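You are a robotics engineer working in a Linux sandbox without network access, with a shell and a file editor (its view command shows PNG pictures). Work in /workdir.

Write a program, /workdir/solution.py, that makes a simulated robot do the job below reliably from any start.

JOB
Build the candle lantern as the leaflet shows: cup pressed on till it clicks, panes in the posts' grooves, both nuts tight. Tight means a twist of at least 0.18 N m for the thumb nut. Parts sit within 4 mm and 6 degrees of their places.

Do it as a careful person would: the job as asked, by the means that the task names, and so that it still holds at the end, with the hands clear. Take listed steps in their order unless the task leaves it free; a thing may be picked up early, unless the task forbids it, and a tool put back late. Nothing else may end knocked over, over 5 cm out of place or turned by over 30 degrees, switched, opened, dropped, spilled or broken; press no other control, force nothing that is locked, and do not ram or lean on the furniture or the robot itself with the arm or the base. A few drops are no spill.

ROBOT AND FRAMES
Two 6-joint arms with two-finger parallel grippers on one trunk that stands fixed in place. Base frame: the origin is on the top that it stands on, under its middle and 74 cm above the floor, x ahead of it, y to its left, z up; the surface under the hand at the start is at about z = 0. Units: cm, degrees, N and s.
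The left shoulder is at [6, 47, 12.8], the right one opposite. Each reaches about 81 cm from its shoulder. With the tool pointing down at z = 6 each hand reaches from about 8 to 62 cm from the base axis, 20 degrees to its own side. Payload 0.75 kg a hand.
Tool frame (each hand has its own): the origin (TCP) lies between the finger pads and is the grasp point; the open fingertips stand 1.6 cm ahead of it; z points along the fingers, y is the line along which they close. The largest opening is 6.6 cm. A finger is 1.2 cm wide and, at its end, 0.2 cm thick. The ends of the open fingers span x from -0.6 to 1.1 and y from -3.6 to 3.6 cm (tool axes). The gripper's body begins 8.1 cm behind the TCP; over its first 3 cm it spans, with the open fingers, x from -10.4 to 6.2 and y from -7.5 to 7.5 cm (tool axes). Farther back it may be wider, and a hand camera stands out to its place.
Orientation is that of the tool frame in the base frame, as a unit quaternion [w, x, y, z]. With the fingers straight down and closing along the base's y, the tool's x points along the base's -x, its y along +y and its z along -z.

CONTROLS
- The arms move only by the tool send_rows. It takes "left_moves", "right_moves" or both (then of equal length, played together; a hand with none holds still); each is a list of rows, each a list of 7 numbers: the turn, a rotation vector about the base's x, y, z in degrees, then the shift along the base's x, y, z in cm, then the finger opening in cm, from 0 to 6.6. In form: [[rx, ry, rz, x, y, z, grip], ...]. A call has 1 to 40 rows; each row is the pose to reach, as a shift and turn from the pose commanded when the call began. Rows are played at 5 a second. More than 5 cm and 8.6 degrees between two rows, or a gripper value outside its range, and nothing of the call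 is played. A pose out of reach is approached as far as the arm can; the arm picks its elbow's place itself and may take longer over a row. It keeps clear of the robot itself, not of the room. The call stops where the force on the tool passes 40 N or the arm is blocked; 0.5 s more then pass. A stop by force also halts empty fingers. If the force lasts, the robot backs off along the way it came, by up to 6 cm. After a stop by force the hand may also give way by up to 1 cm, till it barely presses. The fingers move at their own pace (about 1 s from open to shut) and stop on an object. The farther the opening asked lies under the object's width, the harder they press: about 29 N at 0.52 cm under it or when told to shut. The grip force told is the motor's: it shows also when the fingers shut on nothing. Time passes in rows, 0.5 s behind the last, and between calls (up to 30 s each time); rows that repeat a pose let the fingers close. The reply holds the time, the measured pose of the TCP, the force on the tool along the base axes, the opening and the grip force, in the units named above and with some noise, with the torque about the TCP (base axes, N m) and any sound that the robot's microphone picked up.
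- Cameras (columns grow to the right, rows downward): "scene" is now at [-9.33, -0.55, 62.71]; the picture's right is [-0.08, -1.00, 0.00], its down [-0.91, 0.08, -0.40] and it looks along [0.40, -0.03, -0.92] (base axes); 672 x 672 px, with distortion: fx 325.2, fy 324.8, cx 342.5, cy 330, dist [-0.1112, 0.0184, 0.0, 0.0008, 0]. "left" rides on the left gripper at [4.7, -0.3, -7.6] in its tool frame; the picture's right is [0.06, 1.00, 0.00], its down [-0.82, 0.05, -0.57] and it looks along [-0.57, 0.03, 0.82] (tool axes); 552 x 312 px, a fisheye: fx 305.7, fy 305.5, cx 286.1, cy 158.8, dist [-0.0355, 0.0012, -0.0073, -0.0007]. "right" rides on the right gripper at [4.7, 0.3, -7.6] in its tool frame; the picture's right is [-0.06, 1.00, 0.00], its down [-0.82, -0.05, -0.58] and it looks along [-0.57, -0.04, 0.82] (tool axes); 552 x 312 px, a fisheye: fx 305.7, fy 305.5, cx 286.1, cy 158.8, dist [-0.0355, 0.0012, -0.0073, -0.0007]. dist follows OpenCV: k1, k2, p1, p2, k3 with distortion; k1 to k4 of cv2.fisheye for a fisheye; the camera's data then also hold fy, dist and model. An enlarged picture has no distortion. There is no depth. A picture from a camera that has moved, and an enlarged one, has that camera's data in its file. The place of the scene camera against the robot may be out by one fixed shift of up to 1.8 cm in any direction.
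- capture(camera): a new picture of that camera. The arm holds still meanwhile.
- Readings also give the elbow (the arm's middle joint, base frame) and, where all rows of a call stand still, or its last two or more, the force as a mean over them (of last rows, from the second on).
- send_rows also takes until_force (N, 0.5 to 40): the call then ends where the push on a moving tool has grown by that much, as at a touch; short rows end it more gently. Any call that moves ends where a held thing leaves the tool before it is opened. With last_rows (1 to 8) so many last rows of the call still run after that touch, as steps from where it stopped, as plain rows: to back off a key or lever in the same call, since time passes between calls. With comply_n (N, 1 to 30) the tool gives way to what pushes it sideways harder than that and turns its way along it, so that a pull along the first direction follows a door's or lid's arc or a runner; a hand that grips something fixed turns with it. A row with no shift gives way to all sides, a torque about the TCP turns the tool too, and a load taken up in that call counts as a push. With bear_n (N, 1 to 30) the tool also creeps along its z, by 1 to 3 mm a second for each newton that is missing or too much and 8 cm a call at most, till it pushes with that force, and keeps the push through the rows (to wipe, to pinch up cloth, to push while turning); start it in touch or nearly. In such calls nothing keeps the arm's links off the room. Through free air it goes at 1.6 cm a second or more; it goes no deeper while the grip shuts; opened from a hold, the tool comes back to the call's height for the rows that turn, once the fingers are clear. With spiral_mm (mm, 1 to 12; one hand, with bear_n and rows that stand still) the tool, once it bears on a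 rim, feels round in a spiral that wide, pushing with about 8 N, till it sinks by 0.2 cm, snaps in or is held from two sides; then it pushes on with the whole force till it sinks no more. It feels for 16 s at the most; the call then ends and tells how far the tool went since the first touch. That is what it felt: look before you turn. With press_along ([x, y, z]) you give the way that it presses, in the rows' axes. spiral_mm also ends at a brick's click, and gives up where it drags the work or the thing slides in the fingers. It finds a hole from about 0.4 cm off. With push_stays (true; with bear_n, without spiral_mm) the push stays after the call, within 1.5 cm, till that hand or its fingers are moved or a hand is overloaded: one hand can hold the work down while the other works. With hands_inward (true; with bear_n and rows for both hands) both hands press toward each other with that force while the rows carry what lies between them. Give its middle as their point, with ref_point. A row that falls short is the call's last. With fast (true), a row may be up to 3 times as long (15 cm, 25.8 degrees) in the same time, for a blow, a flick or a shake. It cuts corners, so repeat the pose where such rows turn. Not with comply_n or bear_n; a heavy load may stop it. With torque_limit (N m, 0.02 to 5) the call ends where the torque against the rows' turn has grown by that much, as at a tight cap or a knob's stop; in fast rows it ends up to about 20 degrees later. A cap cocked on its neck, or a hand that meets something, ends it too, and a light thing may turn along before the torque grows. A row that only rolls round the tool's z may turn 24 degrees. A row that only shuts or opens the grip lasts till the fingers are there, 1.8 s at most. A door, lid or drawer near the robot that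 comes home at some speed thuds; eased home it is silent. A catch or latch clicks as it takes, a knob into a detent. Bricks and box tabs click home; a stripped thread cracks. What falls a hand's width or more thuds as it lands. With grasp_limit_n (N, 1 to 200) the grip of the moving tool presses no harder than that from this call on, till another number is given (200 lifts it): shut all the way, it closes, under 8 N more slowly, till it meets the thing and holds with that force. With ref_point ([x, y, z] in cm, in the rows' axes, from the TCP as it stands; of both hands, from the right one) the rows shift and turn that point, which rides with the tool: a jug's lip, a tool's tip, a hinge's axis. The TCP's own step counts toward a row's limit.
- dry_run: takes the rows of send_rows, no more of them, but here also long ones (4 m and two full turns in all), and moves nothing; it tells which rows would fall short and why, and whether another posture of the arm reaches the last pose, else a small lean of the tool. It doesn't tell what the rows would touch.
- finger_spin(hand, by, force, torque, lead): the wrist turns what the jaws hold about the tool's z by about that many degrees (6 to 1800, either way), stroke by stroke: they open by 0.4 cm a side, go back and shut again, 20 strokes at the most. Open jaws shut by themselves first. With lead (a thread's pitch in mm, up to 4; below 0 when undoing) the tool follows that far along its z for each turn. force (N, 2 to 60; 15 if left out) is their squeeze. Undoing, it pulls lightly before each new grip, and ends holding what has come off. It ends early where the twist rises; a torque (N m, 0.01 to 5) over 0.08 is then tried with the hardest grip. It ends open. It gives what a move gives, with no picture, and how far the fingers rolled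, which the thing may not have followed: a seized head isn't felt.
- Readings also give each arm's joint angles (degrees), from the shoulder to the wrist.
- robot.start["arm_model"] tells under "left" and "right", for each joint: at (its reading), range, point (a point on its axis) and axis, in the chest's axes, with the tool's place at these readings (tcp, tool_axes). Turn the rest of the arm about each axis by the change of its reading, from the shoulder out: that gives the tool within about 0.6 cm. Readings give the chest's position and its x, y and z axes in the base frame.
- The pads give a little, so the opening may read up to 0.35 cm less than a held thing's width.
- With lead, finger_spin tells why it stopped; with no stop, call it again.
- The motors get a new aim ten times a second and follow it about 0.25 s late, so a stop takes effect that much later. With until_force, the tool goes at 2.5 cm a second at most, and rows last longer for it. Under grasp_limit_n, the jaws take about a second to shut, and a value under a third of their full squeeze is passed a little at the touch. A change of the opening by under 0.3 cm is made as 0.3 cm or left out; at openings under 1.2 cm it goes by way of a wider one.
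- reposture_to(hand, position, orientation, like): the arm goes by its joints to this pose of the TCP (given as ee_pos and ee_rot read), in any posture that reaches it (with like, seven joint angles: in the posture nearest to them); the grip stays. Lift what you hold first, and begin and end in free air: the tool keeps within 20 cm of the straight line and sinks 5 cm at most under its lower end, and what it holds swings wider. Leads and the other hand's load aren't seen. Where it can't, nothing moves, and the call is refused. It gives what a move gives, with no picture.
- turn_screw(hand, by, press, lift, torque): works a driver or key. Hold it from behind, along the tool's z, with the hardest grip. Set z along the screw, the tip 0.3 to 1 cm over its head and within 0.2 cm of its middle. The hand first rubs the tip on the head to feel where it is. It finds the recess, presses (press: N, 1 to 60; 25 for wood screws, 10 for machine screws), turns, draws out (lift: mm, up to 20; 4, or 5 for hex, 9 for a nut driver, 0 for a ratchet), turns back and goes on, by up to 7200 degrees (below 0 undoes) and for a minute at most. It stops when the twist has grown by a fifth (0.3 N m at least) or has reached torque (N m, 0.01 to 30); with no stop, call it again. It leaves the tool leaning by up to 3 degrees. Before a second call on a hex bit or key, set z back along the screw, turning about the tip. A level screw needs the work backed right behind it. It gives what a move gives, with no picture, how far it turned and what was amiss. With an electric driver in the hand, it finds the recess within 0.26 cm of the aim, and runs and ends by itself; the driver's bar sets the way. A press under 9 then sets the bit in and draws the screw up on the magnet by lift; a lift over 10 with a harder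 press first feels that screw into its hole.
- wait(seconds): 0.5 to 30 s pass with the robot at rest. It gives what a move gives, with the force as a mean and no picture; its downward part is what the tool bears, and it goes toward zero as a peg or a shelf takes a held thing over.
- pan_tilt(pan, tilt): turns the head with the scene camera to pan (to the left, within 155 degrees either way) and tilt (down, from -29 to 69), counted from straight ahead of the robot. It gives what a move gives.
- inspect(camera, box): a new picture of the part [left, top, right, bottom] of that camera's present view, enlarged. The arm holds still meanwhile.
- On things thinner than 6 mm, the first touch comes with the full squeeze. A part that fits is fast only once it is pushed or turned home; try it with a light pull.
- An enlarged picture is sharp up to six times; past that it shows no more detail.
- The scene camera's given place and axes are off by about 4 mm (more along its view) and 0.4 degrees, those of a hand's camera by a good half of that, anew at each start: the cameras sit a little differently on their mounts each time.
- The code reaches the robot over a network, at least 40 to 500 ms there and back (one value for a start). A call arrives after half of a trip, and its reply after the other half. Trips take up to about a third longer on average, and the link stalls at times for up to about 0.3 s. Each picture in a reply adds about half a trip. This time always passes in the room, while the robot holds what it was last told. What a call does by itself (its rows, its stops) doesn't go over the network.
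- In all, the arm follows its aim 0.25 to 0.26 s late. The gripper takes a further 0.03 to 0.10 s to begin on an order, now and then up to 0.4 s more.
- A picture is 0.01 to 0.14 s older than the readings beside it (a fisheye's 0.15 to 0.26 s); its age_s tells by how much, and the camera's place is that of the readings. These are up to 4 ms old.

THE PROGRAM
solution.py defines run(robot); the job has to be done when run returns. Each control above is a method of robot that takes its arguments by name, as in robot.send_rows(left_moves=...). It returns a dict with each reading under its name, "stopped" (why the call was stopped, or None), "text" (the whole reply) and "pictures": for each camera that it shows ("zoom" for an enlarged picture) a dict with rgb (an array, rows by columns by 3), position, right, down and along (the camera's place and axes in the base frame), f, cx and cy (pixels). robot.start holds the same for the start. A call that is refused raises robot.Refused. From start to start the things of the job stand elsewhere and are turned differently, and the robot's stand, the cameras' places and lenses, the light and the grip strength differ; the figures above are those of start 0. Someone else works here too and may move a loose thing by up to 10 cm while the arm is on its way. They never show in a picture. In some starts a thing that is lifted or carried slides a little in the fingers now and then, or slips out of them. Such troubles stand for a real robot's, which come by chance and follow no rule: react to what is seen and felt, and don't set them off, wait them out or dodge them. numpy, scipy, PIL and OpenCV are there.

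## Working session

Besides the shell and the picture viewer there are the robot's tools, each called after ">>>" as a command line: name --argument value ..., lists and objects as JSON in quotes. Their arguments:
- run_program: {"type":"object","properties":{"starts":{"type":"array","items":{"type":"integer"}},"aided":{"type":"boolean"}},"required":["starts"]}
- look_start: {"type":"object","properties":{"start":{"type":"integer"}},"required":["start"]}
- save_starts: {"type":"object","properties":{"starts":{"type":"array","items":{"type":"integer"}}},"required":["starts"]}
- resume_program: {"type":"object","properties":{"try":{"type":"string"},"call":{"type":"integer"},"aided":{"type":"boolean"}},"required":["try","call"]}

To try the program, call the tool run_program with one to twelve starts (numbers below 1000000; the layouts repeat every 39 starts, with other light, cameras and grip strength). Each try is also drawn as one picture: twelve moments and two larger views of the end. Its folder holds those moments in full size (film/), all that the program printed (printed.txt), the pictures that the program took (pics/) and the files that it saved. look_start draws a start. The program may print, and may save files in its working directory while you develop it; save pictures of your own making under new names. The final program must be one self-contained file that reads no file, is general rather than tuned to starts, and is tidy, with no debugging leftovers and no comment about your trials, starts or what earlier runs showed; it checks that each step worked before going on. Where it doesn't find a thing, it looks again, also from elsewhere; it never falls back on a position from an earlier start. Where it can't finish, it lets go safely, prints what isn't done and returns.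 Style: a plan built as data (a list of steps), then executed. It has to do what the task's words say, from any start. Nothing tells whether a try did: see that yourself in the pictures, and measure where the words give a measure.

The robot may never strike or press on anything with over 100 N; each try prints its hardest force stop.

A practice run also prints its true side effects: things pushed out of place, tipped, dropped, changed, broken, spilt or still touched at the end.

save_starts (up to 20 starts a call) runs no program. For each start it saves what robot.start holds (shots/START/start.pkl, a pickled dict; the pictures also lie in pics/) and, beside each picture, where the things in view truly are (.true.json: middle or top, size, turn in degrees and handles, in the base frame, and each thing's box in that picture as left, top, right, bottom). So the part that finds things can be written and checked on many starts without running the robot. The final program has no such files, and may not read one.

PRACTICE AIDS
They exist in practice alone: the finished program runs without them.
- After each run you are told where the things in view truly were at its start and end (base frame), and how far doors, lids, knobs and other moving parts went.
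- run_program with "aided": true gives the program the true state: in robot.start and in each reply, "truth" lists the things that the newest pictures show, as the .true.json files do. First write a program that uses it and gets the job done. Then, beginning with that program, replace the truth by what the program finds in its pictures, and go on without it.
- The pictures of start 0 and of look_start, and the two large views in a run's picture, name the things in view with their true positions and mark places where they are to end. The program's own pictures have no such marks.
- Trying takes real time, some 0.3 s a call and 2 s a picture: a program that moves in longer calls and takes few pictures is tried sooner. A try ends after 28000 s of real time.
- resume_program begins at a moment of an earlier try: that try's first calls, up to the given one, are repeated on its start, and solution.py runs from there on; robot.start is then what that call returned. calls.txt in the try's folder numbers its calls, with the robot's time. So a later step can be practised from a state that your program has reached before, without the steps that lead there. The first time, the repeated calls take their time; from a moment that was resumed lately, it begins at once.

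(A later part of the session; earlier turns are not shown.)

```bash
cd /workdir && timeout 550 python3 t40.py q '*:*' 2>&1 | grep -v "^\[" | tail -60
```

```text
101/hunt_109.pkl post True [48.09 28.68  8.53] lean 2 | true [47.5, 28.6, 8.5] 0 err 0.60 1.5s
101/hunt_131.pkl post False [48.17 33.71 24.85] lean 0 | true [47.5, 28.6, 8.5] 0 err 17.14 1.5s
101/hunt_135.pkl post False [48.17 33.71 24.85] lean 0 | true [47.5, 28.6, 8.5] 0 err 17.14 1.5s
101/hunt_138.pkl post False [48.17 33.71 24.85] lean 0 | true [47.5, 28.6, 8.5] 0 err 17.14 1.5s
101/hunt_141.pkl post True [38.1  33.86  2.32] lean 92 | true [37.9, 34.0, 2.3] 92 err 0.25 1.1s
101/hunt_162.pkl pane True [45.36 -3.22  1.65] lean 76 | true [44.9, -3.0, 1.9] 105 err 0.57 1.2s
101/hunt_66.pkl strap True [29.08 -9.31  1.04] lean 91 | true [29.1, -9.1, 1.0] 92 err 0.22 1.4s
101/hunt_86.pkl pane True [ 57.   -20.48   1.86] lean 80 | true [57.0, -20.4, 1.7] 100 err 0.18 1.2s
102/hunt_113.pkl strap True [ 43.41 -40.46   1.09] lean 91 | true [44.0, -40.7, 1.0] 92 err 0.64 1.3s
102/hunt_147.pkl post True [47.56 28.75  8.5 ] lean 2 | true [47.5, 28.6, 8.5] 0 err 0.16 1.1s
102/hunt_81.pkl pane True [ 52.24 -23.32   6.48] lean 23 | true [45.5, -24.7, 7.0] 2 err 6.90 1.1s
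103/hunt_125.pkl pane True [  8.12 -20.59   1.5 ] lean 90 | true [8.4, -21.1, 0.2] 90 err 1.42 1.2s
103/hunt_78.pkl strap True [ 29.21 -47.55   0.97] lean 92 | true [29.3, -47.3, 1.0] 92 err 0.27 1.4s
109/hunt_105.pkl pane True [ 41.98 -30.12   7.27] lean 75 | true [40.4, -29.3, 7.0] 2 err 1.80 1.3s
109/hunt_127.pkl post True [42.49 19.29  8.52] lean 0 | true [42.5, 19.2, 8.5] 0 err 0.09 1.1s
109/hunt_151.pkl pane True [ 21.45 -21.39   1.48] lean 89 | true [21.3, -21.4, 1.3] 90 err 0.23 1.2s
109/hunt_64.pkl post True [21.98  8.9   1.17] lean 90 | true [21.7, 8.9, 1.1] 90 err 0.28 5.3s
109/hunt_84.pkl strap True [ 53.68 -44.34   3.84] lean 1 | true [53.4, -44.2, 3.8] 0 err 0.32 1.9s
113/hunt_111.pkl pane True [ 26.61 -20.77   1.36] lean 100 | true [26.6, -20.8, 1.3] 100 err 0.07 1.8s
113/hunt_136.pkl post True [33.19 10.01  1.46] lean 92 | true [33.3, 9.9, 1.4] 92 err 0.17 1.6s
113/hunt_76.pkl strap True [ 28.48 -21.06   0.91] lean 91 | true [28.4, -21.2, 1.0] 92 err 0.18 2.0s
123/hunt_116.pkl post False [34.38 26.54 26.61] lean 0 | true [37.5, 29.8, 8.5] 0 err 18.66 1.7s
123/hunt_120.pkl post False [34.38 26.54 26.61] lean 0 | true [37.5, 29.8, 8.5] 0 err 18.66 1.6s
123/hunt_123.pkl post False [34.38 26.54 26.61] lean 0 | true [37.5, 29.8, 8.5] 0 err 18.66 1.6s
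123/hunt_126.pkl post True [32.29 32.35  3.7 ] lean 110 | true [33.1, 32.6, 2.6] 103 err 1.39 1.7s
123/hunt_144.pkl pane True [ 24.07 -17.87   1.56] lean 77 | true [24.3, -17.7, 1.6] 102 err 0.28 1.8s
123/hunt_61.pkl post True [25.92 14.25  1.1 ] lean 90 | true [26.3, 14.3, 1.1] 90 err 0.39 1.7s
123/hunt_80.pkl pane True [ 23.37 -29.08   1.45] lean 82 | true [23.6, -28.9, 1.6] 83 err 0.33 1.8s
123/hunt_97.pkl strap True [ 31.19 -35.41   5.4 ] lean 11 | true [31.2, -35.1, 5.6] 11 err 0.37 1.8s
127/hunt_104.pkl strap True [ 41.21 -38.19   2.99] lean 67 | true [40.7, -38.6, 2.5] 66 err 0.81 1.9s
127/hunt_83.pkl post True [41.18 16.79  1.14] lean 90 | true [40.5, 16.5, 1.1] 90 err 0.74 1.6s
132/hunt_127.pkl post False [41.5  30.93 27.23] lean 0 | true [42.5, 29.2, 8.5] 0 err 18.84 1.6s
132/hunt_131.pkl post False [41.5  30.93 27.23] lean 0 | true [42.5, 29.2, 8.5] 0 err 18.84 1.6s
132/hunt_135.pkl post False [41.5  30.93 27.23] lean 0 | true [42.5, 29.2, 8.5] 0 err 18.84 1.6s
132/hunt_138.pkl post False [41.5  30.93 27.23] lean 0 | true [42.5, 29.2, 8.5] 0 err 18.84 1.6s
132/hunt_141.pkl post True [45.77 45.73  3.39] lean 111 | true [48.0, 45.5, 1.1] 90 err 3.21 1.7s
132/hunt_88.pkl pane True [ 28.84 -24.11   0.38] lean 90 | true [28.7, -24.2, 0.2] 90 err 0.24 1.8s
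```

```bash
cd /workdir && python3 t40.py v 101:131 123:116 132:127 132:141 2>&1 | cut -c1-200
```

```text
[0 0s] hunt post 0.3 1.0 106 [79.55 43.74  5.85] 56.0
[0 0s] hunt post 0.29 1.0 125 [76.86 44.4   7.64] 57.0
[0 0s] hunt post 0.21 1.0 104 [84.97 43.27  5.13] 54.0
[0 0s] hunt post 0.23 1.0 118 [83.61 42.66  5.43] 50.0
[0 0s] hunt post 0.25 1.0 103 [81.41 41.45  5.35] 54.0
[0 0s] hunt post 0.28 0.99 97 [77.71 28.67  7.11] 58.0
101/hunt_131.pkl post False [48.17 33.71 24.85] lean 0 | true [47.5, 28.6, 8.5] 0 err 17.14 1.9s
[0 0s] hunt post 0.48 0.73 369 [32.39 32.76  2.84] 102.0
[0 0s] hunt post 0.48 0.71 359 [30.23 32.63  1.32] 92.0
[0 0s] hunt post 0.49 0.77 335 [28.57 32.27  1.4 ] 84.0
[0 0s] hunt post 0.61 0.7 50 [63.07 20.63  8.21] 48.0
[0 0s] hunt post 0.31 0.7 30 [69.   24.2   3.34] 109.0
[0 0s] hunt post 0.16 0.62 259 [27.7  33.71  4.01] 117.0
123/hunt_116.pkl post False [34.38 26.54 26.61] lean 0 | true [37.5, 29.8, 8.5] 0 err 18.66 1.9s
[0 0s] hunt post 0.44 1.0 121 [73.68 40.57  6.78] 125.0
[0 0s] hunt post 0.33 1.0 135 [76.15 40.11  5.06] 55.0
[0 0s] hunt post 0.16 0.9 145 [69.71 39.02  8.73] 55.0
[0 0s] hunt post 0.23 0.98 87 [72.78 35.43  7.26] 124.0
[0 0s] hunt post 0.2 1.0 88 [76.08 34.99  4.95] 56.0
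[0 0s] hunt post 0.24 1.0 133 [77.1  37.45  4.49] 117.0
132/hunt_127.pkl post False [41.5  30.93 27.23] lean 0 | true [42.5, 29.2, 8.5] 0 err 18.84 1.7s
[0 0s] hunt post 0.4 0.7 94 [43.27 44.44  6.17] 47.0
[0 0s] hunt post 0.37 0.69 120 [43.89 44.76  5.23] 57.0
[0 0s] hunt post 0.5 0.7 153 [45.76 45.73  3.39] 111.0
[0 0s] hunt post 0.1 0.7 18 [74.51 33.21  3.93] 110.0
[0 0s] hunt post 0.26 0.7 24 [69.13 34.09  5.88] 111.0
[0 0s] hunt post 0.21 0.7 16 [76.97 33.01  3.98] 71.0
132/hunt_141.pkl post True [45.77 45.73  3.39] lean 111 | true [48.0, 45.5, 1.1] 90 err 3.21 1.8s
```

View /workdir/o.jpg

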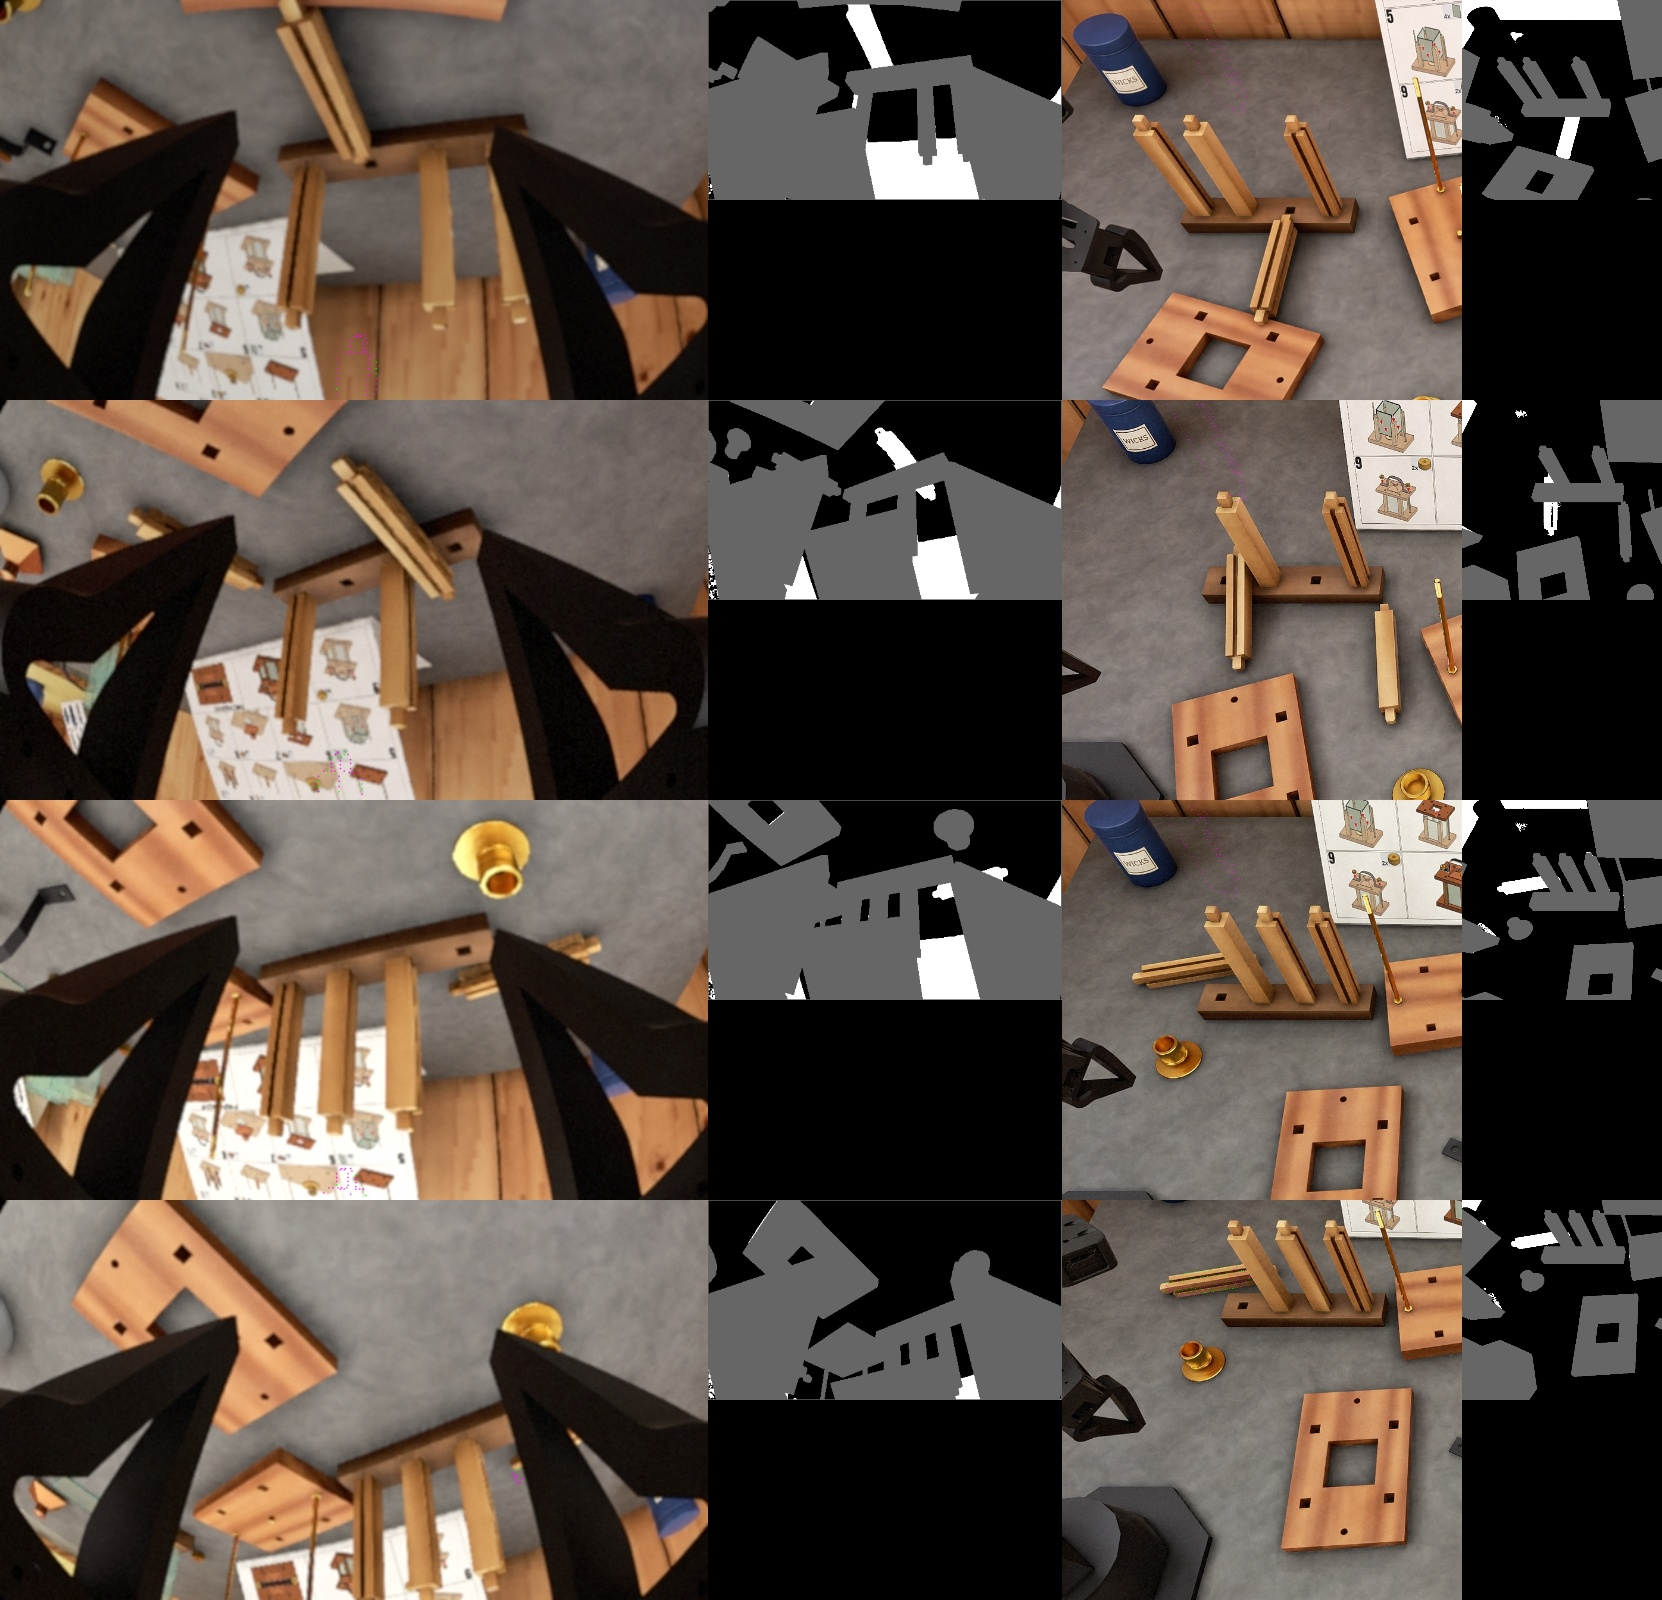

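```bash
cd /workdir && cat x_pane.py | head -60; cat upgrade.py; cat head.txt; grep -n "over_table\|\.table" src/*.py; sed -n 1,135p src/d_view.py
```

```text
import sys; sys.path.insert(0,'/workdir')
def run(robot):
    import x1 as X, dev, time
    from x1 import np,log,flat,rot,pose,Z,shifted,apply
    b,plan,k=X.load(robot,'046_start123/state_748.pkl'); arm=b.right; rig=b.rig
    part=[p for p in b.parts(X.GLASS) if p.parent is None][0]
    dev.spy=lambda k:(X.truth_pane(b))
    r=X.Raiser(b,part)
    try: r.tip_up(b.wall); b.look_in_hand(arm)
    except X.Trouble as e: log(e); r.lift_off()
    dev.spy(99); X.snap(b,arm,'end')
    X.save(b,plan,k)
b.deck,b.base,b.post_rack,b.pane_rack=b.kit[:4]
if not b.under_way or len(b.under_way)==2: b.under_way=None,None,None

for a in b.arms:
    if not hasattr(a,'failed'): a.failed=[]
"""Builds the candle lantern: cup, candle, posts, panes, top frame, hood, strap and nuts, in the leaflet's order.

The shapes of the parts are fitted to the edges in the pictures. That tells where the parts are, how a held part
lies in the fingers, and how far the soft arms truly are from their readings. The plan is at the end of the file.
"""

src/h_sight.py:24:        self.table = None
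src/h_sight.py:85:        self.table = cv2.convexHull(rim[:, :2].astype(np.float32))
src/h_sight.py:92:    def over_table(self, place, margin=0.0):
src/h_sight.py:93:        return cv2.pointPolygonTest(self.table, (float(place[0]), float(place[1])), True) > margin
src/h_sight.py:106:        places = places[view.shows(places) & np.array([self.over_table(place, 2.0) for place in places])]
src/h_sight.py:123:            if (all(self.over_table(point) for point in apply(frame, oblong(*half, 0, *middle)))
src/j_job.py:78:        if self.sight.table is None:
src/k_move.py:234:                if self.sight.over_table(place, 8) and all(gap(part.shape.block_around, frame, *other) > 2.9
src/l_build.py:441:        if self.sight.table is not None:
src/l_flat.py:32:        return min(gap(PLATE, plate, thing.shape, thing.pose) for thing in things) if self.shop.sight.over_table(plate[:3, 3], 8) else 0


# ---------------------------------------------------------------- pictures

def camera_pose(picture):
    axes = np.array([picture["right"], picture["down"], picture["along"]], float).T
    return pose(picture["position"], Rotation.from_matrix(axes).as_matrix())


class Lens:
    def __init__(self, picture):
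        self.focal = np.array([picture["f"], picture.get("fy", picture["f"])])
        self.centre = np.array([picture["cx"], picture["cy"]])
        self.size = np.array(picture["rgb"].shape[1::-1])
        self.model = picture.get("model")
        self.dist = np.asarray(picture.get("dist", np.zeros(5)), float)

    def project(self, points):
        """Pixels of points given in the camera's frame."""
        plane = points[..., :2] / np.maximum(points[..., 2:], 1e-3)
        k = self.dist
        if self.model == "fisheye":
            radius = np.maximum(length(plane), 1e-9)[..., None]
            a = np.minimum(np.arctan(radius), 1.3)
            plane = plane / radius * a * (1 + k[0] * a**2 + k[1] * a**4 + k[2] * a**6 + k[3] * a**8)
        elif self.model:
            plane = plane.clip(-3, 3)
            x, y = plane[..., 0], plane[..., 1]
            r2 = x * x + y * y
            gain = 1 + k[0] * r2 + k[1] * r2**2 + k[4] * r2**3
            plane = np.stack([x * gain + 2 * k[2] * x * y + k[3] * (r2 + 2 * x * x),
                              y * gain + 2 * k[3] * x * y + k[2] * (r2 + 2 * y * y)], -1)
        return plane * self.focal + self.centre - PIXEL_CENTRE

    def rays(self, pixels):
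        """Directions, in the camera's frame, of pixels."""
        pixels = np.asarray(pixels, float).reshape(-1, 1, 2) + PIXEL_CENTRE
        matrix = np.array([[self.focal[0], 0, self.centre[0]], [0, self.focal[1], self.centre[1]], [0, 0, 1]])
        undo = cv2.fisheye.undistortPoints if self.model == "fisheye" else cv2.undistortPoints
        plane = undo(pixels, matrix, self.dist).reshape(-1, 2)
        return unit(np.c_[plane, np.ones(len(plane))])


PIXEL_CENTRE = 0.5


class View:
    """A picture, and the camera (a Body) that took it."""

    def __init__(self, picture, camera):
        self.rgb, self.lens, self.camera = picture["rgb"], Lens(picture), camera
        light = cv2.GaussianBlur(np.sqrt(self.rgb.astype(np.float32) + 12) * 16, (0, 0), 0.8)
        self.slopes = [cv2.Sobel(light, cv2.CV_32F, *order, ksize=3) / 8 for order in ((1, 0), (0, 1))]
        self._maps = {}

    def project(self, points):
        return self.lens.project(apply(inv(self.camera.pose), points))

    def inside(self, pixels, margin=3):
        return np.all((pixels > margin) & (pixels < self.lens.size - 1 - margin), -1)

    def on_level(self, pixels, z):
        """Where the pixels' rays meet the level z."""
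        eye = self.camera.pose
        rays = self.lens.rays(pixels) @ eye[:3, :3].T
        return eye[:3, 3] + rays * ((z - eye[2, 3]) / np.minimum(rays[:, 2], -1e-3))[:, None]

    def read(self, layer, points):
        """What a layer as large as the picture holds at the points' pixels."""
        pixels = np.rint(self.project(points)).astype(int).clip(0, self.lens.size - 1)
        return layer[pixels[..., 1], pixels[..., 0]]

    def shows(self, points, screens=()):
        shown = self.inside(self.project(points)) & (apply(inv(self.camera.pose), points)[:, 2] > 2)
        shown[shown] = ~self.hidden(points[shown], screens)
        return shown

    def cover(self, bodies, glass=False):
        """The pixels that the bodies fill."""
        layer = np.zeros(self.rgb.shape[:2], np.uint8)
        for body in bodies:
            for corners in () if body.shape.clear and not glass else body.shape.corners:
                points = apply(inv(self.camera.pose) @ body.pose, corners)
                pixels = self.lens.project(points[points[:, 2] > 0.2 * length(points)])
                if len(pixels) > 2:
                    cv2.fillConvexPoly(layer, cv2.convexHull(np.rint(pixels).astype(np.int32)), 1)
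        return cv2.dilate(layer, np.ones((3, 3), np.uint8)) > 0

    def tint(self, name, screens):
        """The pixels of a colour, judged against the grey of the table."""
        table = np.mgrid[4:56:1.5, -42:43:1.5, 0:1].reshape(3, -1).T
        grey = np.median(self.read(self.rgb, table[self.shows(table, screens)]), 0) + 1
        light = cv2.GaussianBlur(self.rgb.astype(np.float32), (0, 0), 0.7) / grey + 0.05
        warm, dark = light[..., 0] > 1.45 * light[..., 2], light.mean(2) < 0.6
        green = light[..., 1] > 1.07 * light[..., 0]
        return {"warm": warm, "black": dark & ~warm, "white": light.min(2) > 1.4,
                "grey": (light.max(2) < 1.18 * light.min(2)) & ~dark & (light.min(2) < 1.6),
                "green": green, "glassy": green | (light[..., 0] > 1.2 * light[..., 2])}[name]

    def patch(self, layer):
        """The pixels around the largest patch of a layer."""
        layer = cv2.morphologyEx(layer.astype(np.uint8), cv2.MORPH_OPEN, np.ones((7, 7), np.uint8))
        outlines = cv2.findContours(layer, cv2.RETR_EXTERNAL, cv2.CHAIN_APPROX_NONE)[0]
        return max(outlines, key=cv2.contourArea)[:, 0] if outlines else np.zeros((0, 2))

    def hidden(self, points, bodies):
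        hidden = np.zeros(len(points), bool)
        for body in bodies:
            back = inv(body.pose)
            hidden |= body.shape.hides(apply(back, points), apply(back, self.camera.place))
        return hidden

    def samples(self, body, screens, spacing=5.0):
        """Points along the body's visible edges: place and direction (its own frame) and weight."""
        edges, frame = body.shape.edges, body.pose
        eye = apply(inv(frame), self.camera.place)
        facing = [np.sum(unit(eye - edges[:, :3]) * edges[:, k:k + 3], 1) for k in (6, 9)]
        edges = edges[np.where(edges[:, 12] > 0, facing[0] * facing[1] < 0, np.maximum(*facing) > 0.03)]
        span = length(self.project(apply(frame, edges[:, :3])) - self.project(apply(frame, edges[:, 3:6])))
        counts = np.clip(np.rint(span / spacing), 1, 40).astype(int)
        index = np.repeat(np.arange(len(edges)), counts)
        share = (np.arange(len(index)) - np.repeat(np.cumsum(counts) - counts, counts) + 1.0) / (counts[index] + 1)
        along = (edges[:, 3:6] - edges[:, :3])[index]
        points = edges[index, :3] + along * share[:, None]
        weights = edges[index, 13] * np.minimum(span / counts / spacing, 1.0)[index]
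        keep = self.shows(apply(frame, points), {body, *screens})
        return points[keep], unit(along[keep]), weights[keep]

    def normals(self, points, directions):
        """Pixels of edge points, and the direction across the edge there."""
        pixels = self.project(points)
        along = unit(self.project(points + 0.02 * directions) - pixels)
        return pixels, np.stack([-along[..., 1], along[..., 0]], -1)

    def profiles(self, pixels, normals, reach):
```

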